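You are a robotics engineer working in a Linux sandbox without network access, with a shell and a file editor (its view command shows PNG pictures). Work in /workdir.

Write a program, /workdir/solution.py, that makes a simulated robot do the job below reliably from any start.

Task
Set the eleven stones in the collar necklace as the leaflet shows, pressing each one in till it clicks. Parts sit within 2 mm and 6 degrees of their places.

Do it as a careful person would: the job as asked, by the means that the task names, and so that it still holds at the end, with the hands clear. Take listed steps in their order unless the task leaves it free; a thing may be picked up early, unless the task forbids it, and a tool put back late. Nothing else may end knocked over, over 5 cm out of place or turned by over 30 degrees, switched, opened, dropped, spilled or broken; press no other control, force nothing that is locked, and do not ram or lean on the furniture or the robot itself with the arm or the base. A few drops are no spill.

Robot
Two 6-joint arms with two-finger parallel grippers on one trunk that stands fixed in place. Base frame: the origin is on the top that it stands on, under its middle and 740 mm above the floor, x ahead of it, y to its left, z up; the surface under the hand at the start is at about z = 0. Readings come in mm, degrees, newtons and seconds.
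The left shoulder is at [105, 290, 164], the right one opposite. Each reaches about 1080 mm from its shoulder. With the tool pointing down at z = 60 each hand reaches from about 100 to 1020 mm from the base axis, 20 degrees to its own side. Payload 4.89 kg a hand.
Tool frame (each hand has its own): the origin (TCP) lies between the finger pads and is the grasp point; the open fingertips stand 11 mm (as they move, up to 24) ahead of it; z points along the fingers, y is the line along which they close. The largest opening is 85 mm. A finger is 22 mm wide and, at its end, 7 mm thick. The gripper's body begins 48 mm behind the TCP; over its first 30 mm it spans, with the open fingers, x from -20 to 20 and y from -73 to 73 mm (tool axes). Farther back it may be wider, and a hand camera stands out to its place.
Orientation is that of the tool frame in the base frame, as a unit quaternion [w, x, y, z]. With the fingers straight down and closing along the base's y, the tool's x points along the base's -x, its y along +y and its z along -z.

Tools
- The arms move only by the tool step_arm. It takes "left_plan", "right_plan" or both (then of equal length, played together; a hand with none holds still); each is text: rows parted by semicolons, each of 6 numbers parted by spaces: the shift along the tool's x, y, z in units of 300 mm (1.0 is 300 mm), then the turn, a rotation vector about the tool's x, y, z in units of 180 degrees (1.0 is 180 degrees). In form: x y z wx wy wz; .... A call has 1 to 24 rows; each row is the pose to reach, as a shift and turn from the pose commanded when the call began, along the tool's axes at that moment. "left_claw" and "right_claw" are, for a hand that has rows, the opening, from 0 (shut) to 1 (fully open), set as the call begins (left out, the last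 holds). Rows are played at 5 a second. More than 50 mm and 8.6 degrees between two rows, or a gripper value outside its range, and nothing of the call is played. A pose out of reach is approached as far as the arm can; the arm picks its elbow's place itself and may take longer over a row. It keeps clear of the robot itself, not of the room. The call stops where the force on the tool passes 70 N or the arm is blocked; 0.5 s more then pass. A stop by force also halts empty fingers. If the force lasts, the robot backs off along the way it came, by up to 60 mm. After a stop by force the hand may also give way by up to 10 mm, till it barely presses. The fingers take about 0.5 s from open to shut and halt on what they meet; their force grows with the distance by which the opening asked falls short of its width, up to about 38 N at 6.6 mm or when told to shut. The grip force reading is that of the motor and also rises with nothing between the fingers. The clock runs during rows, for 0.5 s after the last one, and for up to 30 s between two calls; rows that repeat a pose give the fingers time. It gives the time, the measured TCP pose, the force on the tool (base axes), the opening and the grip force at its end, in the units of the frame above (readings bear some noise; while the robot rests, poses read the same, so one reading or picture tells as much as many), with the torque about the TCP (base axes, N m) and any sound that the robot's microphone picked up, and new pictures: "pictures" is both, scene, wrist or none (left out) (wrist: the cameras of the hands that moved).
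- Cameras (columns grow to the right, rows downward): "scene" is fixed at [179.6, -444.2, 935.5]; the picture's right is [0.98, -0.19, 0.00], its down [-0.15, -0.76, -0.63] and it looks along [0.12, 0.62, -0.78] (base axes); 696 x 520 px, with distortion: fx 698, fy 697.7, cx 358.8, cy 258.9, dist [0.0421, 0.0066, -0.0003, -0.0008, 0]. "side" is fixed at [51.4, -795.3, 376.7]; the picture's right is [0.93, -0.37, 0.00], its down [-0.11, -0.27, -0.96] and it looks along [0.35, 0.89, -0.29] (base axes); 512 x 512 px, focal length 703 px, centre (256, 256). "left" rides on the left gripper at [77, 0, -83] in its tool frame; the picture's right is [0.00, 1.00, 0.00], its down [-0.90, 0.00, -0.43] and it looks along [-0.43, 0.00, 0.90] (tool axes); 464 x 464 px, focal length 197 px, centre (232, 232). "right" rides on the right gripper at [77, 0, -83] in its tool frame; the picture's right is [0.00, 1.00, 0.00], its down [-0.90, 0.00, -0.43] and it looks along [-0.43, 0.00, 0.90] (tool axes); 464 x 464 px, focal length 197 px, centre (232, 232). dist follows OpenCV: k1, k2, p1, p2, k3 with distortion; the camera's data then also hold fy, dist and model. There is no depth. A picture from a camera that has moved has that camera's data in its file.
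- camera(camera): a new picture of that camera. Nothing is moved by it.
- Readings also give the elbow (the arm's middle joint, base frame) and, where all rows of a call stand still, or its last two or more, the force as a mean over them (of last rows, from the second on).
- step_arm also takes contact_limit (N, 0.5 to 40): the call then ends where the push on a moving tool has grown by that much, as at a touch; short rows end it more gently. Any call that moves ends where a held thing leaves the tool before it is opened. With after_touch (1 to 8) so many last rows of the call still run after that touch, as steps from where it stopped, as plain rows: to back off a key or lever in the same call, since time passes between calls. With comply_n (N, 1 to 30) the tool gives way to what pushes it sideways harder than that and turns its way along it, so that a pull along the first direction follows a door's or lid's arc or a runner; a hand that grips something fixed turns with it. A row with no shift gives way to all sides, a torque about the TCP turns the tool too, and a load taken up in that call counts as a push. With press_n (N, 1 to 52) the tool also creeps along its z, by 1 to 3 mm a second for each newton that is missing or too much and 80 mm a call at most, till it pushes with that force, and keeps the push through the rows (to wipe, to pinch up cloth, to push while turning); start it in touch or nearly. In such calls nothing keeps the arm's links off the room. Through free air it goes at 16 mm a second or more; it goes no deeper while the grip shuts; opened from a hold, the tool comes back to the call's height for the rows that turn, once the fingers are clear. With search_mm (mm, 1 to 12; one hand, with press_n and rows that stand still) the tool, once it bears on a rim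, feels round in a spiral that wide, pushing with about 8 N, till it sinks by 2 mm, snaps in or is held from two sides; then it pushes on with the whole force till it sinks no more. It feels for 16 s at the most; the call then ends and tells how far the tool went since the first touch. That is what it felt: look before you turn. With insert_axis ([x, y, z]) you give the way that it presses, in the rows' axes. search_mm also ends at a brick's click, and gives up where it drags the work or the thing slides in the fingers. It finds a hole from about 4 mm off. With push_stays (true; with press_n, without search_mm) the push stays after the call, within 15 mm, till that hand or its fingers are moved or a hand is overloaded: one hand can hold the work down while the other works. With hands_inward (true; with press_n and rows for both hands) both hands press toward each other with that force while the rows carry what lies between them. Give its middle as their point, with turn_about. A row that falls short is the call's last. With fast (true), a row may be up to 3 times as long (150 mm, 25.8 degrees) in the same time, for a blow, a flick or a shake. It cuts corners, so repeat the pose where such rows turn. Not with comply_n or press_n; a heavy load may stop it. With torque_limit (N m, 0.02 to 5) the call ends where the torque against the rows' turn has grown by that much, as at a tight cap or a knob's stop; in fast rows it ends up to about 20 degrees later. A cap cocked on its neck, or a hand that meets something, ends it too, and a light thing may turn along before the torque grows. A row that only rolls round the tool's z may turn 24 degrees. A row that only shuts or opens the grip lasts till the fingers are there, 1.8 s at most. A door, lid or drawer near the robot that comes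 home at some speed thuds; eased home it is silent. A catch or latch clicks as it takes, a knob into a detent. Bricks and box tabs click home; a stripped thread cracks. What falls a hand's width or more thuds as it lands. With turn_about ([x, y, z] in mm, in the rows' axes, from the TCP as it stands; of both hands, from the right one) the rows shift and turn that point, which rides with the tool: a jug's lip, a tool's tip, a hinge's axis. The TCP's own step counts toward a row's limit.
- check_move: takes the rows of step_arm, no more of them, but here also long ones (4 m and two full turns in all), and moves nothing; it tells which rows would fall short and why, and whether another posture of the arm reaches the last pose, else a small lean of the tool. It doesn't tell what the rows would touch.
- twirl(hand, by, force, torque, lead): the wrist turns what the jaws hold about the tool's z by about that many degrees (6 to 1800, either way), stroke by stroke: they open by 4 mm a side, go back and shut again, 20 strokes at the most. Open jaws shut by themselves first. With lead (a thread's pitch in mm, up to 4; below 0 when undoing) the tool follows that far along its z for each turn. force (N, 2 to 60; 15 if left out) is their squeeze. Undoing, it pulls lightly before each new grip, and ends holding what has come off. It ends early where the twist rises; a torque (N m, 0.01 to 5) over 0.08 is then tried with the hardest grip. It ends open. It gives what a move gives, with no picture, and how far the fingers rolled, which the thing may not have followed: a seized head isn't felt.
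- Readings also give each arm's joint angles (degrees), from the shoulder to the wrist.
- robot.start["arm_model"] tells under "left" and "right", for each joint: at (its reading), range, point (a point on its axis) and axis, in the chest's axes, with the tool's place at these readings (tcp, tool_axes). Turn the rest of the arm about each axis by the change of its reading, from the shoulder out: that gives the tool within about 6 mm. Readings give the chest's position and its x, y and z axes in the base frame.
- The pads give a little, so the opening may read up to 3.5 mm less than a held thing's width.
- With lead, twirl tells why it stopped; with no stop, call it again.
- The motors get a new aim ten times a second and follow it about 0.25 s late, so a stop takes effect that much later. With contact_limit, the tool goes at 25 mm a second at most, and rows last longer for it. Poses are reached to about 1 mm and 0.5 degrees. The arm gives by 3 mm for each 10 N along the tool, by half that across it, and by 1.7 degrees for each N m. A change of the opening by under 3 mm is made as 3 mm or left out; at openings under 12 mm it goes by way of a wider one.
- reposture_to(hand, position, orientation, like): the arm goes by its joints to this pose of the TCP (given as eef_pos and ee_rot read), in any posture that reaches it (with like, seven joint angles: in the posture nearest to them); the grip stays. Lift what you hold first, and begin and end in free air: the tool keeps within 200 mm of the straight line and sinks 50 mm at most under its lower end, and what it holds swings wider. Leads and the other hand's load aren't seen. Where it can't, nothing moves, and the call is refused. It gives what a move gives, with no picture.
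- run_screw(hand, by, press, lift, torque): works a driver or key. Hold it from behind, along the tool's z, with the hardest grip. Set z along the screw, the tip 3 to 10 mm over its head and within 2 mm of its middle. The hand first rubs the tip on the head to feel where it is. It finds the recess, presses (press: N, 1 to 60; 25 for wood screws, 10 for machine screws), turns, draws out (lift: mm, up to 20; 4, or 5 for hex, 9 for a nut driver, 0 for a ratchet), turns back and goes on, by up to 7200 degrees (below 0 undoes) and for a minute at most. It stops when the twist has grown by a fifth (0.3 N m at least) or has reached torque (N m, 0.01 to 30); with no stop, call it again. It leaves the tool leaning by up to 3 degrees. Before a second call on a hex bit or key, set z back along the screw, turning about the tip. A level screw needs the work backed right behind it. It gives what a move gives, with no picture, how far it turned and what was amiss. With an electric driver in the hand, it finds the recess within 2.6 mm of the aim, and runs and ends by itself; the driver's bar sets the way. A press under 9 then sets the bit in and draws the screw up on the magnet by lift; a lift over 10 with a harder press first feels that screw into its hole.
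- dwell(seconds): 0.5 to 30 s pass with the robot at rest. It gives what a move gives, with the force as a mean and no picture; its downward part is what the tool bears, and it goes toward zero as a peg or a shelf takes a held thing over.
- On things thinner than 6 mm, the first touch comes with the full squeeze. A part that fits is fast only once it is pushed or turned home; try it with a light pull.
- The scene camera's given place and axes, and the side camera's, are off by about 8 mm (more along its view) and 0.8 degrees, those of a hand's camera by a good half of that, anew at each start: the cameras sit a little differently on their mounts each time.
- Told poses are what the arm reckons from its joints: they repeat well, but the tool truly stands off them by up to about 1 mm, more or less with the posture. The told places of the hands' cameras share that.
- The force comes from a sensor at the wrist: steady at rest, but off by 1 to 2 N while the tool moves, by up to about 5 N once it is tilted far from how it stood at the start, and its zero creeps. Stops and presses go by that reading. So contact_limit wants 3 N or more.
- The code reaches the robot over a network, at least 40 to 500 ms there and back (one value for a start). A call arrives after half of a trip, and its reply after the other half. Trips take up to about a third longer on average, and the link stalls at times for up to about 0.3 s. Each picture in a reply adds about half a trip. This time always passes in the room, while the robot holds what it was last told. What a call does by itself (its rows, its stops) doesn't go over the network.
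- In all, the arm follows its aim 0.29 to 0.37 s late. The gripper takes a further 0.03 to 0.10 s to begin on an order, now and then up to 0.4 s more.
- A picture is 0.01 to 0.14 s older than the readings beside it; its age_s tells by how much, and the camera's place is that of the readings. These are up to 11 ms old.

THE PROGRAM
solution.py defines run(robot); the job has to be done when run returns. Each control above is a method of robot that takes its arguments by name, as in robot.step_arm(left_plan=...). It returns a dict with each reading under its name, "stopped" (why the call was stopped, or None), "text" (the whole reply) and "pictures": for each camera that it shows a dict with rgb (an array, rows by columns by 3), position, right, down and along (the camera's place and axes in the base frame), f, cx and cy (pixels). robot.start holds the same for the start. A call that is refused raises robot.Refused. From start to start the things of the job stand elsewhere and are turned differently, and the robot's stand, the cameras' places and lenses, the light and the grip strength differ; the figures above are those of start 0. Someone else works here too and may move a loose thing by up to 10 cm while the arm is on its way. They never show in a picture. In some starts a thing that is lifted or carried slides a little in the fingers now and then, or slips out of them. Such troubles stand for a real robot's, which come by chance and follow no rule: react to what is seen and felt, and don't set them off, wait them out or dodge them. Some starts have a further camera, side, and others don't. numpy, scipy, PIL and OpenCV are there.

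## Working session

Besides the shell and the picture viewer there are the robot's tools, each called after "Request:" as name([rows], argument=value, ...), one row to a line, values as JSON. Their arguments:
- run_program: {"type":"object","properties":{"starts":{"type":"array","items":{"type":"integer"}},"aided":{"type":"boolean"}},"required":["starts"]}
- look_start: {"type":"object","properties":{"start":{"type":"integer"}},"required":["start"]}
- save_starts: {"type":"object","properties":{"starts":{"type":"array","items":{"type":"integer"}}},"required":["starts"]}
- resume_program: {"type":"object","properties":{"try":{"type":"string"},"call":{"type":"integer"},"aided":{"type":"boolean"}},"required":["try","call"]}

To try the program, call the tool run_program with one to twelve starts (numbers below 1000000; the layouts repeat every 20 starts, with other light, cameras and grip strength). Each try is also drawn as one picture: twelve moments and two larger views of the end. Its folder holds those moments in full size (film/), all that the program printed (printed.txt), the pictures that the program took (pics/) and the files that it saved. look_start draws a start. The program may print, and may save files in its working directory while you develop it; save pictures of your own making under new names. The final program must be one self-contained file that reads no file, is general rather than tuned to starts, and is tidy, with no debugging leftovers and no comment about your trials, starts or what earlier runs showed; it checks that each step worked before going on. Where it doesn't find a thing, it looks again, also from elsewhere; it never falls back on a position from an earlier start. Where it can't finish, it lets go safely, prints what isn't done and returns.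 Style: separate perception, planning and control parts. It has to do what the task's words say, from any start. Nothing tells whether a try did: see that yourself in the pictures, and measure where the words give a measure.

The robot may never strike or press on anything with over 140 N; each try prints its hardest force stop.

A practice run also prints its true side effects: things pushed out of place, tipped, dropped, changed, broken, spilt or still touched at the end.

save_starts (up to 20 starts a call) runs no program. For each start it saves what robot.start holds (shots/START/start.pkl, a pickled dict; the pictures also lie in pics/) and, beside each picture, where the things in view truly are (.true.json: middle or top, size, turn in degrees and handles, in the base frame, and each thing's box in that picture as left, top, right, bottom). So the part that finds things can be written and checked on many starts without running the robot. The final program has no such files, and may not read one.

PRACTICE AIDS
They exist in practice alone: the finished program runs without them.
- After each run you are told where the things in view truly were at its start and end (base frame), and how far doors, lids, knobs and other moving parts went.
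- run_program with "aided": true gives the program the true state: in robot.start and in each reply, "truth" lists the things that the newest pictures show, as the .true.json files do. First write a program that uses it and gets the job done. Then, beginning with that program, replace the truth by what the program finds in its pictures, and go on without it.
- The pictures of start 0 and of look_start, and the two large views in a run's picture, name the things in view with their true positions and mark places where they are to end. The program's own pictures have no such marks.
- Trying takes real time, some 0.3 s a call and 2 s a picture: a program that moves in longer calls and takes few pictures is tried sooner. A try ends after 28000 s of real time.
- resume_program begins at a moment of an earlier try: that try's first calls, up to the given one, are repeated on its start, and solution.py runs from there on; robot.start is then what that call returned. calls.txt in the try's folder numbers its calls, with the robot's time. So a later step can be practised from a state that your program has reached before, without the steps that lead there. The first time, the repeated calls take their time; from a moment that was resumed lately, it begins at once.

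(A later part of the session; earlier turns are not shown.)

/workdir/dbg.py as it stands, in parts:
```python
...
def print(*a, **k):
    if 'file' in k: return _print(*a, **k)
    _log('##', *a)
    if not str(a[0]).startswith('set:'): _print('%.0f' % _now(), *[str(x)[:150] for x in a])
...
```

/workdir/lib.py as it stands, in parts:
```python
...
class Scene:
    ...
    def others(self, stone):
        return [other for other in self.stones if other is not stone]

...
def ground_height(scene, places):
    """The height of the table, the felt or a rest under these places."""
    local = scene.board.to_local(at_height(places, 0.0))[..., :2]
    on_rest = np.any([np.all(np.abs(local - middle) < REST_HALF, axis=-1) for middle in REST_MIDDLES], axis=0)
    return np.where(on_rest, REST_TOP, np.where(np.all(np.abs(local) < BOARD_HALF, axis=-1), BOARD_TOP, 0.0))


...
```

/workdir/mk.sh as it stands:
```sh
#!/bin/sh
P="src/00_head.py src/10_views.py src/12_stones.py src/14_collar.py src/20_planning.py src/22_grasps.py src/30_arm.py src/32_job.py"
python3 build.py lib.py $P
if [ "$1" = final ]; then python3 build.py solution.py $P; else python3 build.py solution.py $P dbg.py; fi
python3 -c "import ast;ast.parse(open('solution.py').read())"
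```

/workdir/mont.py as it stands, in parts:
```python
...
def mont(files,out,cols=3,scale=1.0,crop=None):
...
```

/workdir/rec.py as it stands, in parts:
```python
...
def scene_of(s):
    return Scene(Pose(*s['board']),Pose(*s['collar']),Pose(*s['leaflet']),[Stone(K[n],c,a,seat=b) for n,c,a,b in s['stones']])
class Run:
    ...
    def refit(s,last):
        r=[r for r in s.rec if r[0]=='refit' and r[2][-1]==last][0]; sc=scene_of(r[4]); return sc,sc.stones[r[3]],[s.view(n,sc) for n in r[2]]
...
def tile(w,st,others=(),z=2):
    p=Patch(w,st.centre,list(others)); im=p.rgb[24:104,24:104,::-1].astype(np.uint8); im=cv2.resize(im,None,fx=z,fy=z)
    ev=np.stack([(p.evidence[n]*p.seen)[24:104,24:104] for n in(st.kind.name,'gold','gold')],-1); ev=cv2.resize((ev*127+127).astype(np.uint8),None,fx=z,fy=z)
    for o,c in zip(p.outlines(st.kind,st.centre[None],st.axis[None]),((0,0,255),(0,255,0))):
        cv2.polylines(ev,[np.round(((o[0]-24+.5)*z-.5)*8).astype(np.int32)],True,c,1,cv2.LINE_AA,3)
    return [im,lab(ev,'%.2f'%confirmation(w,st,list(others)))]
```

```bash
cd /workdir && for r in runs/016_*; do echo $r; grep "turn \|lim None\|hold (\|##\|refit" $r/log.txt | cut -c1-150; done
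```

```text
runs/016_start14
  65.5 refit True ambe [254.9 -14.   20.1] t177 s0.97 [14, 15, 16] TRUE ambe [ 0.1  0.  -0.1] t180
  65.5 turn right 2.1s None
  75.7 refit True ambe [255.1 -14.1  20.3] t177 s0.88 [17, 18, 19] TRUE ambe [-0.1  0.1 -0.3] t180
  86.1 refit True turq [ 437.9 -326.8   11.4] t43 s0.86 [20, 21, 22] TRUE turq [ 0.1 -0.2  0.6] t43
  86.1 turn right 1.8s None
  95.5 refit True turq [ 437.7 -326.9   11.4] t43 s0.84 [23, 24, 25] TRUE turq [ 0.3 -0.1  0.6] t43
  95.5 turn right 1.8s hold (-45.0 -6.0 4.0 -15) gap 10 tilts 18 21 end 28 cost 4.7 seat None
 101.1 refit True turq [ 437.8 -326.9   11.4] t42 s0.82 [23, 24, 25, 26] TRUE turq [ 0.2 -0.1  0.6] t43
 107.1    #33 r lim None  err [0.  0.  0.1] z 30.8 F [-0.2, 0.3, 1.4] w 24.8   
 112.5 hold (-45.0 -6.0 4.0 -15) 27 TRUE turq [ 0.1  0.2 -0.3] t28
 130.4 refit True turq [362.  -62.7  20.4] t20 s0.87 [28, 29, 30] TRUE turq [ 0.  -0.3  0.6] t21
 144.5 refit True carn [228.1  78.7  11.8] t38 s0.83 [31, 32, 33] TRUE carn [-0.1 -0.7  1.2] t39
 144.5 turn left 1.8s None
 155.2 refit True carn [228.2  78.7  11.7] t37 s0.88 [34, 35, 36] TRUE carn [-0.2 -0.7  1.3] t39
 155.2 turn left 2.0s None
 165.4 refit True carn [228.3  78.6  11.8] t38 s0.89 [37, 38, 39] TRUE carn [-0.3 -0.6  1.2] t39
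 179.8 refit True jade [ 308.  -193.2   20.2] t35 s0.87 [40, 41, 42] TRUE jade [-0.  -0.8 -0.2] t34
 179.8 turn right 1.9s None
 189.1 refit True jade [ 308.4 -193.5   20.2] t35 s0.83 [43, 44, 45] TRUE jade [-0.4 -0.5 -0.2] t34
 189.1 turn right 2.3s None
 198.8 refit True jade [ 308.2 -193.5   20.5] t35 s0.84 [46, 47, 48] TRUE jade [-0.2 -0.5 -0.5] t34
 214.4 refit True moon [ 521.3 -281.9   11.5] t91 s0.68 [49, 50, 51] TRUE moon [-1.3 -0.1 -0.5] t90
 214.4 turn right 0.9s hold (-45.0 0.0 4.0 90) gap 10 tilts 5 21 end 90 cost 1.5 seat None
 219.7 refit True moon [ 521.2 -281.9   11.6] t91 s0.71 [49, 50, 51, 52] TRUE moon [-1.2 -0.1 -0.6] t90
 226.0    #70 r lim None  err [-0.9  0.3 -0.1] z 32.4 F [0.4, 1.0, 0.6] w 16.8   
 232.2 hold (-45.0 0.0 4.0 90) 53 TRUE moon [ 0.2 -0.2 -1.2] t89
 256.5 refit True moon [267.   35.2  23. ] t90 s0.91 [54, 55, 56] TRUE moon [ 0.  -0.2 -0. ] t90
 256.5 turn left 1.3s hold (-60.0 0.0 4.0 -30) gap 10 tilts 30 24 end 46 cost 3.0 seat None
 261.3 refit True moon [267.   35.3  23. ] t90 s0.78 [54, 55, 56, 57] TRUE moon [-0.  -0.3 -0. ] t90
 267.6    #85 l lim None  err [ 0.   0.1 -0.1] z 40.5 F [-0.1, -0.5, -0.1] w 22.4   
 272.4 hold (-60.0 0.0 4.0 -30) 58 TRUE moon [ 0.4 -0.5  0. ] t46
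 290.6 refit True moon [261.7  38.   20.2] t0 s1.03 [59, 60, 61] TRUE moon [ 0.3  0.  -0.2] t0
 294.0 ## not set: carnelian, turquoise, turquoise, moonstone, moonstone, lapis, lapis, amber, amber, jade, jade
runs/016_start5
  67.2 refit True ambe [401.2  55.9  19.7] t27 s0.96 [14, 15, 16] TRUE ambe [-0.2  0.1  0.3] t29
  67.2 turn left 2.1s None
  76.6 refit True ambe [400.7  55.5  19.9] t30 s1.01 [17, 18, 19] TRUE ambe [0.3 0.5 0.1] t29
  76.6 turn left 2.2s hold (-30.0 -6.0 4.0 -15) gap 10 tilts 4 30 end 15 cost 1.9 seat None
  82.1 refit True ambe [400.8  55.5  20. ] t31 s1.05 [17, 18, 19, 20] TRUE ambe [0.2 0.5 0. ] t29
  88.0    #28 l lim None  err [ 0.   0.  -0.1] z 40.2 F [0.0, 0.1, 0.0] w 19.2   
  91.6 hold (-30.0 -6.0 4.0 -15) 21 TRUE ambe [-0.  -0.3  0.3] t13
 109.2 refit True ambe [372.3 -66.8  21.1] t28 s1.16 [22, 23, 24] TRUE ambe [-0.3 -0.2 -1.1] t30
 124.5 refit True ambe [139.2 -56.4   9.6] t90 s0.94 [25, 26, 27] TRUE ambe [-0.2 -0.6 -0.6] t90
 124.5 turn right 0.8s hold (-45.0 0.0 4.0 90) gap 10 tilts 5 21 end 90 cost 1.9 seat None
 132.8 refit True ambe [139.3 -56.4   9.6] t90 s0.93 [25, 26, 27, 28] TRUE ambe [-0.3 -0.6 -0.6] t90
 138.7    #46 r lim None  err [ 0.   0.  -0.1] z 29.4 F [-0.4, 0.3, 0.0] w 16.0   
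 142.3 hold (-45.0 0.0 4.0 90) 29 TRUE ambe [ 0.4 -0.5 -0.6] t90
 159.6 refit True ambe [189.9 -14.8   9.9] t86 s0.89 [30, 31, 32] TRUE ambe [ 0.1 -0.2 -0.9] t90
 159.6 turn right 2.5s hold (75.0 3.0 4.0 -30) gap 10 tilts 12 39 end 46 cost 3.6 seat None
 164.5 refit True ambe [189.9 -14.8   9.9] t86 s0.89 [30, 31, 32, 33] TRUE ambe [ 0.1 -0.2 -0.9] t90
 170.5    #59 r lim None  err [0. 0. 0.] z 28.7 F [0.0, 0.3, 0.0] w 19.2   
 176.3 hold (75.0 3.0 4.0 -30) 34 TRUE ambe [ 0.1 -0.7 -0.3] t47
 193.1 refit True ambe [194.6  -9.    9. ] t0 s0.95 [35, 36, 37] TRUE ambe [-0.6 -1.  -1. ] t0
 203.8 refit True lapi [ 228.9 -321.3   10.7] t48 s0.81 [38, 39, 40] TRUE lapi [-0.9 -0.7 -0.7] t48
 203.8 turn right 2.3s hold (-60.0 -3.0 4.0 30) gap 10 tilts 20 36 end 38 cost 3.1 seat None
 209.4 refit True lapi [ 228.9 -321.3   10.6] t49 s0.79 [38, 39, 40, 41] TRUE lapi [-0.9 -0.7 -0.6] t48
 215.1    #75 r lim None  err [0.  0.1 0. ] z 30.1 F [-0.6, 0.8, 0.2] w 20.4   
 219.3 hold (-60.0 -3.0 4.0 30) 42 TRUE lapi [-0.1 -1.1  0.8] t39
 237.7 refit True lapi [197.4 -61.3   8.5] t28 s0.87 [43, 44, 45] TRUE lapi [ 0.6 -0.7 -0.5] t27
 237.7 turn right 0.9s hold (-15.0 0.0 4.0 -15) gap 10 tilts 9 15 end 15 cost 0.5 seat None
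 242.0 refit True lapi [197.3 -61.3   8.5] t28 s0.81 [43, 44, 45, 46] TRUE lapi [ 0.7 -0.7 -0.5] t27
 247.7    #88 r lim None  err [0. 0. 0.] z 28.5 F [0.1, 0.9, 0.1] w 20.8   
 251.3 hold (-15.0 0.0 4.0 -15) 47 TRUE lapi [ 0.3 -0.3  0.2] t16
 264.9 refit True lapi [190.9 -66.1   8.5] t0 s0.85 [48, 49] TRUE lapi [ 0.1  0.1 -0.5] t0
 275.2 refit True jade [ 436.5 -360.6    8.6] t93 s0.84 [50, 51, 52] TRUE jade [-0.5 -0.4 -0.6] t90
 275.2 turn right 0.9s hold (-45.0 -3.0 4.0 90) gap 10 tilts 6 21 end 90 cost 1.8 seat None
 278.9 refit True jade [ 436.6 -360.5    8.5] t93 s0.83 [50, 51, 52, 53] TRUE jade [-0.6 -0.5 -0.5] t90
 284.5    #103 r lim None  err [-0.1  0.1 -0.1] z 28.5 F [-0.2, 0.4, 0.9] w 15.6   
 289.7 hold (-45.0 -3.0 4.0 90) 54 TRUE jade [ 0.  -0.3 -0.7] t86
 312.2 refit True jade [186.2  86.    8.1] t90 s0.74 [55, 56, 57] TRUE jade [-0.2  0.  -0.1] t90
 312.2 turn left 1.3s hold (-90.0 -6.0 4.0 -30) gap 10 tilts 0 54 end 46 cost 5.1 seat None
 317.8 refit True jade [186.2  86.1   8. ] t90 s0.69 [55, 56, 57, 58] TRUE jade [-0.2 -0.1  0. ] t90
 323.7    #117 l lim None  err [0.  0.  0.1] z 28.1 F [0.6, 1.0, 0.2] w 17.2   
 328.3 hold (-90.0 -6.0 4.0 -30) 59 TRUE jade [0.  0.1 0.1] t46
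 346.3 refit True jade [339.6 121.7  26.7] t32 s0.39 [60, 61, 62] TRUE jade [-0.6 -0.7  0.3] t33
 353.0 ## not set: carnelian, turquoise, turquoise, moonstone, moonstone, lapis, lapis, amber, amber, jade, jade
runs/016_start7
  65.7 refit True moon [505.6 -92.    8.9] t179 s0.96 [14, 15, 16] TRUE moon [ 0.4 -0.  -0.9] t180
  65.7 turn right 2.0s None
  81.0 refit True moon [505.9 -91.8   8.6] t179 s0.92 [17, 18, 19] TRUE moon [ 0.1 -0.2 -0.6] t180
  90.7 refit True turq [270.3 -78.   21. ] t24 s0.85 [20, 21, 22] TRUE turq [-0.3 -0.   1. ] t27
  90.7 turn right 2.3s None
 100.9 refit True turq [270.4 -78.   21.2] t25 s0.86 [23, 24, 25] TRUE turq [-0.4 -0.   0.8] t27
 100.9 turn right 2.1s hold (0.0 0.0 4.0 -15) gap 10 tilts 10 0 end 15 cost 1.6 seat None
 106.3 refit True turq [270.3 -77.9  21.2] t25 s0.83 [23, 24, 25, 26] TRUE turq [-0.3 -0.1  0.8] t27
 112.5    #34 r lim None  err [0.  0.  0.1] z 40.8 F [-0.4, 0.8, 0.2] w 24.0   
 116.1 hold (0.0 0.0 4.0 -15) 27 TRUE turq [-0.5  0.7  0.6] t17
 129.2 refit True turq [367.8 -64.5  20.6] t22 s0.96 [28, 29] TRUE turq [ 0.2 -0.5  0.4] t22
 139.3 refit True turq [ 478.3 -325.8   10.9] t42 s0.80 [30, 31, 32] TRUE turq [ 0.7 -0.2  0.1] t43
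 139.3 turn right 1.9s hold (45.0 6.0 5.5 -30) gap 10 tilts 10 21 end 38 cost 2.3 seat None
 143.8 refit True turq [ 478.2 -325.9   10.8] t43 s0.77 [30, 31, 32, 33] TRUE turq [ 0.8 -0.1  0.2] t43
 150.4    #49 r lim None  err [-0.1  0.   0.1] z 29.5 F [0.0, 0.7, 0.4] w 23.5   
 156.3 hold (45.0 6.0 5.5 -30) 34 TRUE turq [0.5 0.5 1.3] t40
 173.5 refit True turq [186.5 -18.5   7.9] t0 s0.81 [35, 36, 37] TRUE turq [-0.5  0.5  1.1] t0
 173.5 turn right 1.8s None
 179.5 refit True turq [186.2 -18.2   8. ] t0 s0.80 [38, 39] TRUE turq [-0.2  0.2  1. ] t0
 186.8 ## not set: carnelian, turquoise, turquoise, moonstone, moonstone, lapis, lapis, amber, amber, jade, jade
```

```bash
cd /workdir && ls runs | tail -5 && ./mk.sh && grep -c "skew" src/*.py && cat > a12.py <<'EOF'
from rec import *
import sys
R=Run('016_start5'); sc,st,V=R.refit(62); ims=[]
for v in V: ims+=tile(v,st,sc.others(st),2.5)
mont(ims,'tmp/m.png',6,1)
for f in sorted(glob.glob('runs/01[1-6]_*/data.pkl')):
    R=Run(f.split('/')[1])
    for r in R.rec:
        if r[0]=='refit':
            sc=scene_of(r[4]); s=sc.stones[r[3]]
            if ground_height(sc,s.centre)>15: print(R.name,r[1],r[2],s.kind.name,s.centre,round(s.tilt))
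EOF
python3 a12.py
```

```text
015_start108
015_start109
016_start14
016_start5
016_start7
src/00_head.py:4
src/10_views.py:0
src/12_stones.py:0
src/14_collar.py:0
src/20_planning.py:0
src/22_grasps.py:3
src/30_arm.py:0
src/32_job.py:1
011_start0 False [69, 70, 71] jade [412.2 235.1  26.6] 147
012_start12 True [63, 64, 65] carnelian [ 373.5 -290.5   19. ] 166
012_start12 False [66, 67, 68] carnelian [ 373.5 -290.5   19. ] 166
014_start16 True [98, 99] amber [306.6 164.   26.8] 0
014_start16 True [98, 99, 100] amber [306.6 164.   26.9] 0
016_start5 True [60, 61, 62] jade [339.6 121.7  26.7] 32
```

View /workdir/tmp/m.png

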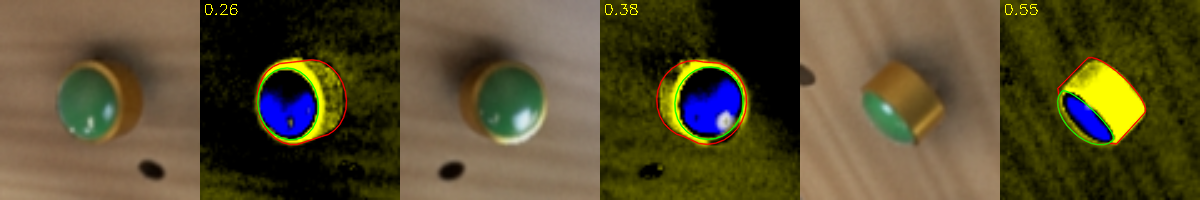

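```bash
cd /workdir && ls && wc -l src/*.py && cat src/00_head.py src/10_views.py src/12_stones.py
```

```text
a1.py
a10.py
a11.py
a12.py
a2.py
a3.py
a4.py
a5.py
a6.py
a7.py
a8.py
a9.py
ba1.py
build.py
d1.py
dbg.py
devlib.py
dry.py
ds.py
e1.py
e2.py
e3.py
e4.py
e5.py
ed.py
geo.py
lib.py
m1.py
m2.py
map1.py
mk.sh
mont.py
pics
rec.py
runs
shots
solution.py
src
start0
t1.py
t2.py
t3.py
t4.py
t5.py
t6.py
t7.py
t8.py
tmp
  259 src/00_head.py
  191 src/10_views.py
  317 src/12_stones.py
   68 src/14_collar.py
  260 src/20_planning.py
  242 src/22_grasps.py
   94 src/30_arm.py
  372 src/32_job.py
 1803 total
"""Set the eleven stones in the collar necklace, in the order of its leaflet.

Perception  finds the board, leaflet, collar and stones with the hand cameras,
            which it first calibrates on the holes of the board's two rests.
Planning    chooses views, grasps, regrasps and routes that keep clear of all that.
Control     carries them out, and checks each step by force, width, sound and sight.

Lengths are in mm, angles in degrees and forces in N, all in the robot's base frame.
"""
from dataclasses import dataclass, field, replace
from itertools import product

import cv2
import numpy as np
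from scipy import ndimage, optimize
from scipy.spatial.transform import Rotation

# ======================================================================================
# The kit and the robot
# ======================================================================================


@dataclass(frozen=True)
class Kind:
    """A sort of stone: a gem in a round gold cup, with a stud under the cup."""
    name: str
    radius: float
    bearing: float  # of its seats round the collar, either way from the middle one
    colour: tuple  # hue, and least and greatest saturation, of its gem; None is white

    @property
    def gem_radius(self):
        return self.radius - 1.0

    @property
    def gem_height(self):
        return 0.35 * self.radius + 1.3

    @property
    def bearings(self):
        return (self.bearing, -self.bearing) if self.bearing else (0.0,)

    def height(self, tilt):
        """How high its middle lies when it touches level ground at this tilt."""
        sin, cos = np.sin(np.radians(tilt)), np.cos(np.radians(tilt))
        return max(self.radius * sin + CUP_HALF * abs(cos), STUD_RADIUS * sin + (CUP_HALF + STUD_LENGTH) * cos,
                   np.hypot(self.gem_radius * sin, self.gem_height * cos) - CUP_HALF * cos)


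# In the order of the leaflet's steps: from the middle of the collar to its ends.
KINDS = (
    Kind("carnelian", 14.0, 0.0, (2, 0.42, 0.8)),
    Kind("turquoise", 12.0, 26.0, (180, 0.42, 0.8)),
    Kind("moonstone", 11.0, 49.5, None),
    Kind("lapis", 10.0, 71.6, (229, 0.38, 0.75)),
    Kind("amber", 9.0, 92.1, (29, 0.47, 0.8)),
    Kind("jade", 8.0, 111.1, (133, 0.28, 0.6)),
)
SEATS = tuple((kind, bearing) for kind in KINDS for bearing in kind.bearings)
CUP_HALF = 4.2  # a stone's place is the middle of its cup
STUD_LENGTH, STUD_RADIUS = 4.0, 2.4

# Places on the setting board are given from its middle.
BOARD_HALF, BOARD_TOP = (120.0, 255.0), 12.0
REST_MIDDLES, REST_HALF, REST_TOP = ((-12.0, 187.5), (-12.0, -187.5)), (84.0, 53.0), 19.0
REST_HOLES = np.array([(x, y, REST_TOP) for y in (-215, -160, 160, 215) for x in (-70, -12, 46)])
PINS = ((-45, 0), (-64, 59), (-64, -59), (31, 89.5), (31, -89.5), (61, 47), (61, -47), (74, 60), (74, -60))
PIN_RADIUS, PIN_TOP = 2.4, 19.0
COLLAR_MIDDLE, COLLAR_RADIUS, COLLAR_END = (12.0, 0.0, 0.0), 78.1, 155.4
PLATE_HALF_WIDTHS = ((0, 110, 132, 158), (17.5, 10.8, 6.5, 4.3))  # by bearing
PLATE_TOP, SEAT_TOP, SEAT_BRIM, HOLE_RADIUS = 14.5, 18.2, 0.75, 3.4
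LEAFLET_HALF, LEAFLET_LENGTH, LEAFLET_LEAN = 210.0, 297.0, 27.0

SIDE = {"left": 1, "right": -1}
FULL_OPENING = 85.0
PAD_HALF, PAD_THICKNESS = 11.0, 7.0
ARM_GIVE = 0.37  # mm for each N along the tool
CAMERA_PLACE = np.array([77.0, 0.0, -83.0])
CAMERA_AXES = Rotation.from_matrix([[0, -0.9019, -0.4319], [1, 0, 0], [0, -0.4319, 0.9019]]).as_matrix()
UP = np.array([0.0, 0.0, 1.0])
TOOL_DOWN = np.diag([-1.0, 1.0, -1.0])


def fingertip(opening):
    """How far the fingertips stand ahead of the TCP at this opening."""
    return np.sqrt(57.15 ** 2 - (opening / 2 - 5.8) ** 2) - 32.8


# ======================================================================================
# Geometry
# ======================================================================================


def unit(v):
    return v / np.maximum(np.linalg.norm(v, axis=-1, keepdims=True), 1e-9)


def dot(a, b):
    return np.sum(a * b, axis=-1)


def angle_between(a, b):
    return np.degrees(np.arccos(np.clip(dot(unit(a), unit(b)), -1, 1)))


def turn(axis, degrees):
    """Rotation matrices about unit axes; both arguments may be batches."""
    vector = np.asarray(axis, float) * np.radians(degrees)[..., None]
    return Rotation.from_rotvec(vector.reshape(-1, 3)).as_matrix().reshape(vector.shape + (3,))


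def swing(a, b):
    """The smallest rotations that take the directions a to the directions b."""
    return turn(unit(np.cross(a, b)), angle_between(a, b))


def apply(rotation, v):
    return np.einsum("...ij,...j->...i", rotation, v)


def transposed(rotation):
    return np.swapaxes(rotation, -1, -2)


def rotation_size(rotation):
    return np.degrees(np.arccos(np.clip((np.einsum("...ii->...", rotation) - 1) / 2, -1, 1)))


def heading(degrees):
    a = np.radians(degrees)
    return np.stack([np.cos(a), np.sin(a), np.zeros_like(a)], axis=-1)


def tool_turned(yaw, pitch=0.0):
    """The tool pointing down, pitched about its closing line and then yawed."""
    return turn(UP, yaw) @ turn([0, 1, 0], pitch) @ TOOL_DOWN


@dataclass
class Pose:
    """A place and an orientation, or a batch of them."""
    p: np.ndarray
    R: np.ndarray

    def __getitem__(self, index):
        return Pose(self.p[index], self.R[index])

    def shifted(self, by):
        return Pose(self.p + by, self.R)

    def to_base(self, local):
        return self.p + apply(self.R, np.asarray(local, float))

    def to_local(self, point):
        return apply(transposed(self.R), point - self.p)

    @staticmethod
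    def flat(x, y, yaw, z=0.0):
        return Pose(np.array([x, y, z], float), turn(UP, yaw))

    @staticmethod
    def batch(poses):
        return Pose(np.array([q.p for q in poses]), np.array([q.R for q in poses]))

    @property
    def yaw(self):
        return np.degrees(np.arctan2(self.R[1, 0], self.R[0, 0]))


def at_height(xy, z):
    xy = np.asarray(xy, float)
    return np.concatenate([xy[..., :2], np.broadcast_to(z, xy.shape[:-1])[..., None]], axis=-1)


@dataclass(eq=False)
class Stone:
    kind: Kind
    centre: np.ndarray
    axis: np.ndarray  # from the stud to the gem
    score: float = 0.0  # how far the pictures bear it out, up to 1
    seat: float = None  # the bearing of the seat that it has clicked into
    gauged: bool = False  # whether the fingers have measured its size

    @property
    def is_set(self):
        return self.seat is not None

    @property
    def tilt(self):
        return float(angle_between(self.axis, UP))


def on_collar(bearing, z, radius=COLLAR_RADIUS):
    """A point in the collar's own frame."""
    return at_height(-heading(-np.asarray(bearing, float)) * np.asarray(radius)[..., None], z)


@dataclass
class Scene:
    """What is known of the things on the table."""
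    board: Pose = None
    collar: Pose = None  # the middle of its circle
    leaflet: Pose = None  # the middle of its lower edge, with z up along the sheet
    stones: list = field(default_factory=list)

    @property
    def loose(self):
        return [stone for stone in self.stones if not stone.is_set]

    def others(self, stone):
        return [other for other in self.stones if other is not stone]

    def free_seats(self, kind):
        return [bearing for bearing in kind.bearings if all(stone.seat != bearing for stone in self.stones)]

    def seated(self, bearing):
        """Where the middle of a stone lies when it is home in this seat."""
        return self.collar.to_base(on_collar(bearing, SEAT_TOP + CUP_HALF))

    def place_collar(self, pose):
        self.collar = pose
        for stone in self.stones:
            if stone.is_set:
                stone.centre, stone.axis = self.seated(stone.seat), UP


@dataclass(frozen=True)
class Hold:
    """How a stone lies between the pads, which press on the side of its cup."""
    kind: Kind
    angle: float  # of its axis about the closing line; at 0 the gem faces the palm
    aside: float  # of its middle, along the tool's x
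    depth: float  # of its middle, behind the fingertips
    skew: float = 0.0  # of its axis toward a pad; with any, the pads only pinch what stands out most

    @property
    def width(self):
        return self.kind.height(90 - self.skew) + self.kind.height(90 + self.skew)

    @property
    def centre(self):
        return np.array([self.aside, 0.0, fingertip(self.width) - self.depth])

    @property
    def axis(self):
        return -(turn([0, 1, 0], self.angle) @ turn([1, 0, 0], self.skew))[:, 2]

    @property
    def purchase(self):
        """The length of the cup's side that the pads surely cover."""
        line = self.centre + np.linspace(-CUP_HALF, CUP_HALF, 43)[:, None] * self.axis
        beyond = np.column_stack([np.abs(line[:, 0]) - PAD_HALF, line[:, 2] - fingertip(self.width)]) + 3.5
        return 2 * CUP_HALF * np.mean(np.linalg.norm(np.maximum(beyond, 0), axis=1) < 3.0)

    def tool_poses(self, centres, axes, closings):
        """Tool poses that hold a stone so, for batches of its place, its axis without the skew, and the closing line."""
        axes, closings = np.broadcast_arrays(axes, closings)
        R = np.stack([np.cross(axes, closings), closings, -axes], axis=-1) @ turn([0, 1, 0], -self.angle)
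        return Pose(centres - apply(R, self.centre), R)


# ======================================================================================
# Perception: pictures, the board and the cameras
# ======================================================================================

NEAREST_SEEN = 15.0


def sample(image, pixels):
    """The image's values at a batch of pixel places; 0 outside it."""
    flat = pixels.reshape(-1, 2).astype(np.float32)
    padded = np.resize(flat, (-(-len(flat) // 1024), 1024, 2))
    values = cv2.remap(image, padded, None, cv2.INTER_LINEAR)
    return values.reshape(-1, *image.shape[2:])[:len(flat)].reshape(pixels.shape[:-1] + image.shape[2:])


def grid(xs, ys, z):
    return at_height(np.stack(np.meshgrid(xs, ys, indexing="ij"), axis=-1), z)


class Pinhole:
    """A camera: its pose, its focal length and the pixel on its axis."""

    def __init__(self, camera, f, centre):
        self.camera, self.f, self.centre = camera, f, centre

    def project(self, points):
        local = (points - self.camera.p) @ self.camera.R
        return self.centre + self.f * local[..., :2] / np.maximum(local[..., 2:], 1.0)

    def paint(self, image, points, value, wider=0):
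        """Fills the outline of a convex body in an image."""
        points = points.reshape(-1, 3)
        ahead = (points - self.camera.p) @ self.camera.R[:, 2] - NEAREST_SEEN
        front, back = ahead > 0, ahead <= 0
        if not front.any():
            return
        share = ahead[front, None] / (ahead[front, None] - ahead[back])
        cuts = points[front, None] + share[..., None] * (points[back] - points[front, None])
        points = np.vstack([points[front], cuts.reshape(-1, 3)])
        hull = cv2.convexHull(np.round(self.project(points) * 8).astype(np.int32))
        cv2.fillConvexPoly(image, hull, value, shift=3)
        if wider:
            cv2.polylines(image, [hull], True, value, 2 * wider, shift=3)


class View(Pinhole):
    """A picture of a hand's camera, with the place that it was taken from."""

    def __init__(self, picture, tcp, opening, mount):
        super().__init__(None, picture["f"], np.array([picture["cx"], picture["cy"]]) - 0.5)
        told = Rotation.from_matrix(np.column_stack([picture["right"], picture["down"], picture["along"]]))
        self.tool = Pose(np.array(tcp, float), told.as_matrix() @ CAMERA_AXES.T)
        self.rgb, self.opening = picture["rgb"].astype(np.float32), opening
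        self.gains = self.labels = self.seen = None
        self.set_mount(mount)

    def set_mount(self, mount):
        """The mount is the camera's pose in the tool's frame."""
        self.camera = Pose(self.tool.to_base(mount.p), self.tool.R @ mount.R)

    def unhidden(self, wider=4):
        """1 where the picture shows the scene, 0 where it shows the hand."""
        mask = np.zeros(self.rgb.shape[:2], np.float32)
        mask[2:int(0.78 * len(mask)), 2:-2] = 1
        tip, inner = fingertip(self.opening), self.opening / 2
        pad = list(product((-PAD_HALF, PAD_HALF), (inner, inner + 14), (tip, tip - 40)))
        links = list(product((-18, 18), (inner - 3, inner + 20), [tip - 34])) + list(product((-20, 20), (8, 75), [-62]))
        for side, part in product((1, -1), (pad, links)):
            self.paint(mask, self.tool.to_base(np.array(part) * (1, side, 1)), 0, wider)
        return mask


def warmth(rgb):
    """How much redder than blue a colour is, from -1 to 1."""
    return (rgb[..., 0] - rgb[..., 2]) / (rgb[..., 0] + rgb[..., 2] + 20)


def find_board(views):
    """The board's pose to within some mm: two bright wooden rests with dark felt round them."""
    step = 4.0
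    xs, ys = np.arange(0, 720, step), np.arange(-620, 620, step)
    total = np.zeros((2, len(xs), len(ys)), np.float32)
    for view in views:
        pixels = view.project(grid(xs, ys, REST_TOP))
        seen, rgb = sample(view.unhidden(20), pixels), sample(view.rgb, pixels)
        total += seen * np.stack([4 * warmth(rgb) + np.log(rgb[..., 0] + 10), np.ones_like(seen)])
    woodiness = np.where(total[1] > 0.5, total[0] / np.maximum(total[1], 0.5), total[0].sum() / total[1].sum())
    around = grid(np.arange(-220, 221, step), np.arange(-300, 301, step), REST_TOP)
    best = (-1.0, None)
    for yaw in np.arange(-30.0, 30.1, 2.0):
        local = around @ turn(UP, yaw)
        off_rest = np.minimum(*(np.max(np.abs(local[..., :2] - m) - REST_HALF, axis=-1) for m in REST_MIDDLES))
        pattern = (off_rest < 0).astype(np.float32)
        match = cv2.matchTemplate(woodiness.astype(np.float32), pattern, cv2.TM_CCOEFF_NORMED,
                                  mask=(off_rest < 14).astype(np.float32))
        i, j = np.unravel_index(np.nanargmax(np.where(np.isfinite(match), match, -1)), match.shape)
        if match[i, j] > best[0]:
            best = (match[i, j], Pose.flat(xs[i] + 220, ys[j] + 300, yaw))
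    return best[1] if best[0] > 0.5 else None


def find_hole(view, seen, guess, window):
    """The pixel at which a rest's hole appears, near where it should be, or None."""
    step = 0.4
    offsets = np.arange(-window - 9, window + 9, step)
    places = guess + grid(offsets, offsets, 0.0)
    pixels = view.project(places)
< truncated lines 427-561 >
..._RADIUS, BOARD_TOP, PIN_TOP)), SILVER)
    return labels


def colour_misfit(chroma, clipped, colour, glossy):
    """How unlikely each pixel is on a surface of this colour; gloss and glare wash a colour out."""
    hue, least, greatest = colour
    turned = chroma * np.complex64(np.exp(-1j * np.radians(hue)))
    along, aside = turned.real, turned.imag
    misfit = (aside / 0.045) ** 2 / 2 + ((along - np.clip(along, least, greatest)) / 0.05) ** 2 / 2
    aside = aside - clipped * np.clip(aside, 0, 0.3 * np.abs(along))  # overexposure turns warm hues yellow
    washed = (aside / 0.06) ** 2 / 2 + ((along - np.clip(along, 0, greatest)) / 0.08) ** 2 / 2
    return np.minimum(np.minimum(misfit, washed + np.where(clipped, 0.0, 2.2 if glossy else 6.0)), 6.0)


def white_balance(views, scene):
    """The gains that give the felt its true tint in one camera's views."""
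    felt = np.concatenate([view.rgb[(backdrop(view, scene) == FELT) & (view.unhidden() > 0)] for view in views])
    return np.float32(FELT_TINT / np.median(felt / (felt[:, 1:2] + 0.1), axis=0))


def prepared(view, scene, gains):
    """The view, with what is needed to find stones and the collar in it."""
    view.gains, view.labels = gains, backdrop(view, scene)
    view.seen = view.unhidden(2) * (view.labels != PRINT)
    return view


def weigh_pixels(rgb, gains, labels, ground):
    """For gold and for each gem, how far each pixel speaks for it (1) or for the backdrop (-1).

    The look of table, felt and wood is learnt from the pixels marked as ground.
    """
    clipped, rgb = rgb.max(axis=-1) > 247, rgb * gains
    red, green, blue = np.moveaxis(rgb / (rgb.max(axis=-1, keepdims=True) + 10), -1, 0)
    chroma, level = red - (green + blue) / 2 + np.complex64(0.866j) * (green - blue), np.log(rgb[..., 1] + 10)
    grey, gold = colour_misfit(chroma, clipped, GREY_COLOUR, False), colour_misfit(chroma, clipped, GOLD_COLOUR, True)
    options = {TABLE: grey, FELT: grey, WOOD: colour_misfit(chroma, clipped, WOOD_COLOUR, False),
               PLATE: gold, SILVER: np.minimum(grey, gold + 1), PAPER: grey}
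    background, dull = np.full_like(level, 4.0), np.zeros_like(level)
    for label, misfit in options.items():
        here, known = labels == label, (labels == label) & ground
        if label in (TABLE, FELT, WOOD) and known.sum() > 150:
            own = np.median(chroma[known].real) + 1j * np.median(chroma[known].imag)
            misfit = np.minimum(misfit, (np.abs(chroma - own) / 0.05) ** 2 / 2)
        if label in (TABLE, FELT) and known.sum() > 150:
            usual, high = np.percentile(level[known], (50, 92))
            misfit = misfit + 3 * np.clip((level - high - 0.08) / 0.15, 0, 1)
            dull[here] = np.clip((usual + 0.3 - level[here]) / 0.15, 0, 1)
        near = cv2.dilate(here.astype(np.uint8), np.ones((5, 5))) > 0
        background = np.where(near, np.minimum(background, misfit), background)
    misfits = {kind.name: colour_misfit(chroma, clipped, kind.colour, True) if kind.colour
               else grey + 1.4 * dull * ~clipped for kind in KINDS}
    return {name: np.clip((background - misfit) / 2, -1, 1) for name, misfit in {**misfits, "gold": gold}.items()}


def edge_tensor(rgb):
    """Per pixel, the products of the colour gradient's two parts: xx, xy and yy."""
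    smooth = cv2.GaussianBlur(np.log(rgb + 25), (0, 0), 0.7)
    gx, gy = (cv2.Sobel(smooth, cv2.CV_32F, *order) / 8 for order in ((1, 0), (0, 1)))
    return np.stack([(a * b).mean(axis=-1) for a, b in ((gx, gx), (gx, gy), (gy, gy))], axis=-1)


def sharpness(tensor, pixels, along):
    """How clear an edge (0 to 1) runs through these pixels in these unit directions."""
    t, x, y = sample(tensor, pixels), along[..., 0], along[..., 1]
    slope = np.sqrt(np.maximum(t[..., 0] * y * y - 2 * t[..., 1] * x * y + t[..., 2] * x * x, 0))
    return slope / (slope + 0.12)


class Patch(Pinhole):
    """The evidence round one place, as if the camera looked straight at it.

    Sums over a region are taken along its outline, through a field whose divergence is the evidence.
    """
    SIZE, STEP = 128, 0.5

    def __init__(self, view, place, others):
        sight = place - view.camera.p
        camera = Pose(view.camera.p, swing(view.camera.R[:, 2], unit(sight)) @ view.camera.R)
        super().__init__(camera, np.linalg.norm(sight) / self.STEP, np.full(2, self.SIZE / 2))
        offsets = np.arange(self.SIZE) - self.SIZE / 2
        rays = np.swapaxes(grid(offsets, offsets, self.f), 0, 1)
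        pixels = view.project(camera.to_base(rays * self.STEP))
        self.seen = np.floor(sample(view.seen, pixels) + 0.01)
        self.rgb = sample(view.rgb, pixels)
        labels = cv2.remap(view.labels, pixels.astype(np.float32), None, cv2.INTER_NEAREST)
        for stone in others:
            if np.linalg.norm(stone.centre - camera.p) > np.linalg.norm(sight) + 20:
                self.paint(labels, stone_hull(stone), PLATE)
            else:
                self.paint(self.seen, stone_hull(stone), 0, 1)
        ground = (self.seen > 0) & (np.hypot(rays[..., 0], rays[..., 1]) * self.STEP > 17)
        self.evidence = {**weigh_pixels(self.rgb, view.gains, labels, ground), "area": 1.0}
        self.edges = edge_tensor(self.rgb) * self.seen[..., None]
        self.fields = {}

    def field(self, name):
        if name not in self.fields:
            values = self.seen * self.evidence[name]
            kx, ky = np.meshgrid(np.fft.rfftfreq(self.SIZE), np.fft.fftfreq(self.SIZE))
            square = kx ** 2 + ky ** 2
            spectrum = np.fft.rfft2(values) * np.exp(-14 * square) / (2j * np.pi * np.maximum(square, 1e-9))
            ramps = np.meshgrid(*[(np.arange(self.SIZE) - self.SIZE / 2) * values.mean() / 2] * 2)
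            parts = [np.fft.irfft2(spectrum * k) + ramp for k, ramp in zip((kx, ky), ramps)]
            self.fields[name] = np.stack(parts, axis=-1).astype(np.float32)
        return self.fields[name]

    def sum(self, field, outline, edge_weight=0.0):
        """The evidence within outlines that run clockwise, in square mm, and that of edges along them."""
        outline = np.clip(outline, 1, self.SIZE - 2)
        ahead = np.roll(outline, -1, axis=-2)
        edge, middle = (ahead - outline) * self.STEP, (ahead + outline) / 2
        flow = sample(field, middle) * self.STEP
        total = flow[..., 0] * edge[..., 1] - flow[..., 1] * edge[..., 0]
        if np.any(edge_weight):
            length = np.hypot(edge[..., 0], edge[..., 1]) + 1e-6
            total += edge_weight * length * (sharpness(self.edges, middle, edge / length[..., None]) - 0.25)
        return total.sum(axis=-1)

    def outlines(self, kind, centres, axes):
        """For a batch of stones: the outline of the whole, and that of the gem as far as it shows."""
        toward = unit(self.camera.p - centres)
        cos = dot(axes, toward)[:, None]
        across = unit(np.cross(axes, toward) + 1e-6 * self.camera.R[:, 0])
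        upward, sin = np.cross(toward, across), np.sqrt(1 - np.minimum(cos ** 2, 1))
        far = np.cross(axes, across) * np.where(cos > 0, 1, -1)
        radius, gem, height = kind.radius, kind.gem_radius, kind.gem_height
        crown = (gem ** 2 * np.abs(cos) * far + height ** 2 * sin * axes) / np.hypot(gem * cos, height * sin)
        angles = np.linspace(0, np.pi, 15)[:, None]

        def arc(level, width, bulge):
            middle = centres + level * axes
            return middle[:, None] - width * np.cos(angles) * across[:, None] + np.sin(angles) * bulge[:, None]

        rim, dome = arc(CUP_HALF, radius, radius * far), arc(CUP_HALF, gem, crown)
        foot, brim = arc(-CUP_HALF, radius, -radius * far), arc(CUP_HALF, gem, -gem * far)
        top = np.where(dot(dome - rim, upward[:, None])[..., None] > 0.35 * (radius - gem), dome, rim)
        sides = (rim[:, [0, -1]] + foot[:, [0, -1]]) / 2
        whole = np.concatenate([sides[:, :1], top, sides[:, 1:], foot[:, ::-1]], axis=1)
        shown = np.where(cos[..., None] > 0, np.concatenate([dome, brim[:, ::-1]], axis=1),
                         np.concatenate([top, rim[:, ::-1]], axis=1))
        return self.project(whole), self.project(shown), cos

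    def score(self, kind, centres, axes, edge_weight):
        whole, gem, facing = self.outlines(kind, centres, axes)
        brim = (facing > 0) * (np.arange(gem.shape[1]) >= gem.shape[1] // 2)
        stud = self.project(centres - (CUP_HALF + 2.5) * axes)[:, None] + STUD_RADIUS / self.STEP * ROUND[::2, :2]
        return (self.sum(self.field("gold"), whole, edge_weight)
                + self.sum(self.field(kind.name) - self.field("gold"), gem, edge_weight * brim)
                - np.clip(-4 * facing[:, 0] - 1.6, 0, 1.5) * self.sum(self.field("gold"), stud))

    def support(self, stone):
        """How far colours and outline bear a stone out, from about -1 to 1, and how much of it shows, in square mm."""
        place = (stone.kind, stone.centre[None], stone.axis[None])
        outline = self.outlines(*place)[0][0]
        area = max(self.sum(self.field("area"), outline), 0.0)
        edge = np.roll(outline, -1, axis=0) - outline
        middle, along = outline + edge / 2, unit(edge)
        sharp = np.max([sharpness(self.edges, middle + d * along[:, ::-1] * (1, -1), along) for d in range(-2, 3)], axis=0)
        length = np.linalg.norm(edge, axis=1) * sample(self.seen, middle)
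        colours, edges = self.score(*place, 0.0)[0] / max(area, 60.0), (sharp - 0.3) @ length / max(length.sum(), 40.0)
        return 0.7 * colours + 1.5 * edges, area


def anneal(score, population, spread, rounds):
    """The best row near a population of rows, by breeding the best ones with a shrinking spread."""
    random = np.random.default_rng(0)
    values = score(population)
    for share in np.geomspace(1, 0.06, rounds):
        best = np.argsort(-values)[:20]
        parents = population[best][np.minimum(random.geometric(0.14, 160), len(best)) - 1]
        children = parents + share * spread * random.standard_normal(parents.shape)
        population, values = np.vstack([population[best], children]), np.concatenate([values[best], score(children)])
    best = np.argsort(-values)[:8]
    return population[best].mean(axis=0), values[best].mean()


def fit_stone(views, place, kinds, others):
    """The stone near a place that best explains the views, or None if fewer than two show the place."""
    patches = [patch for patch in (Patch(view, place, others) for view in views) if patch.seen[44:84, 44:84].mean() > 0.3]
    if len(patches) < 2:
        return None
    random = np.random.default_rng(0)
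    axes = np.vstack([random.standard_normal((450, 3)), 0.2 * random.standard_normal((150, 3)) + UP,
                      0.1 * random.standard_normal((80, 3)) - UP])
    guesses = np.hstack([place + random.standard_normal(axes.shape) * (3.0, 3.0, 2.5), unit(axes)])

    def scorer(kind, edge_weight):
        def score(rows):
            astray = np.maximum(np.linalg.norm(rows[:, :3] - place, axis=1) - 10, 0)
            return sum(patch.score(kind, rows[:, :3], unit(rows[:, 3:]), edge_weight) - 60 * astray for patch in patches)
        return score

    spread = np.array([1.8] * 3 + [0.2] * 3)
    first = {kind: scorer(kind, 0.0)(guesses) for kind in kinds}
    lead = max(values.max() for values in first.values())
    fits = [(kind, *anneal(scorer(kind, 2.0), guesses[np.argsort(-values)[:30]], spread, 16))
            for kind, values in first.items() if values.max() >= lead - 0.35 * abs(lead)]
    kind, row, _ = max(fits, key=lambda fit: fit[2])
    stone = Stone(kind, row[:3], unit(row[3:]))
    supports, areas = np.transpose([patch.support(stone) for patch in patches])
    stone.score = supports @ areas / max(areas.sum(), 300.0)
    return stone


def confirmation(view, stone, others):
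    """How far one view bears a stone out, from -1 to 1; 0 where it doesn't show the place."""
    return Patch(view, stone.centre, others).support(stone)[0]


def ground_height(scene, places):
    """The height of the table, the felt or a rest under these places."""
    local = scene.board.to_local(at_height(places, 0.0))[..., :2]
    on_rest = np.any([np.all(np.abs(local - middle) < REST_HALF, axis=-1) for middle in REST_MIDDLES], axis=0)
    return np.where(on_rest, REST_TOP, np.where(np.all(np.abs(local) < BOARD_HALF, axis=-1), BOARD_TOP, 0.0))


def may_lie_there(scene, stone):
    """Whether a stone rests on something, and not inside the leaflet or the robot's post."""
    over = stone.centre[2] - stone.kind.height(stone.tilt)
    on_sheet = scene.leaflet.to_local(stone.centre)
    in_leaflet = on_sheet[0] > -5 and abs(on_sheet[1]) < LEAFLET_HALF
    return -4 < over < 34 and not in_leaflet and np.hypot(*stone.centre[:2]) > 70


def views_of(views, place, count):
    """The nearest views that show a place."""
    showing = [view for view in views if sample(view.seen, view.project(place + 7 * ROUND)).mean() > 0.7]
    return sorted(showing, key=lambda view: np.linalg.norm(view.camera.p - place))[:count]


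def find_stones(views, scene, known):
    """The stones that these views show besides the known ones, the clearest first."""
    step = 2.0
    places = scene.board.to_base(grid(np.arange(-330, 290, step), np.arange(-450, 450, step), 0.0))
    places = at_height(places, ground_height(scene, places) + CUP_HALF + STUD_LENGTH + 3)
    total, count = np.zeros((2, *places.shape[:2]), np.float32)
    for view in views:
        seen = view.seen.copy()
        for stone in known:
            view.paint(seen, stone_hull(stone), 0, 1)
        evidence = np.maximum.reduce(list(weigh_pixels(view.rgb, view.gains, view.labels, seen > 0).values()))
        pixels = view.project(places)
        weight = sample(seen, pixels) * (np.linalg.norm(places - view.camera.p, axis=-1) < 380)
        total += weight * sample(np.maximum(evidence, 0), pixels)
        count += weight
    likely = cv2.GaussianBlur(total / np.maximum(count, 2), (0, 0), 4 / step)
    peaks = np.argwhere((likely == ndimage.maximum_filter(likely, 9)) & (likely > 0.2))
    found = []
    for peak in sorted(map(tuple, peaks), key=lambda peak: -likely[peak])[:30]:
        place, others = places[peak] - 3 * UP, known + found
        if all(np.linalg.norm(place - other.centre) > other.kind.radius + 3 for other in others):
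            stone = fit_stone(views_of(views, place, 4), place, KINDS, others)
            if stone and stone.score > 0.25 and may_lie_there(scene, stone):
                found.append(stone)
    return sorted(found, key=lambda stone: -stone.score)


def settled(scene, stone):
    """The stone as it must stand, if it was found nearly upright on level ground."""
    height = ground_height(scene, stone.centre) + CUP_HALF + STUD_LENGTH
    if stone.tilt > 7 or abs(stone.centre[2] - height) > 1.8:
        return stone
    return replace(stone, axis=UP, centre=at_height(stone.centre, height + np.clip(stone.centre[2] - height, -0.8, 0.8)))
```

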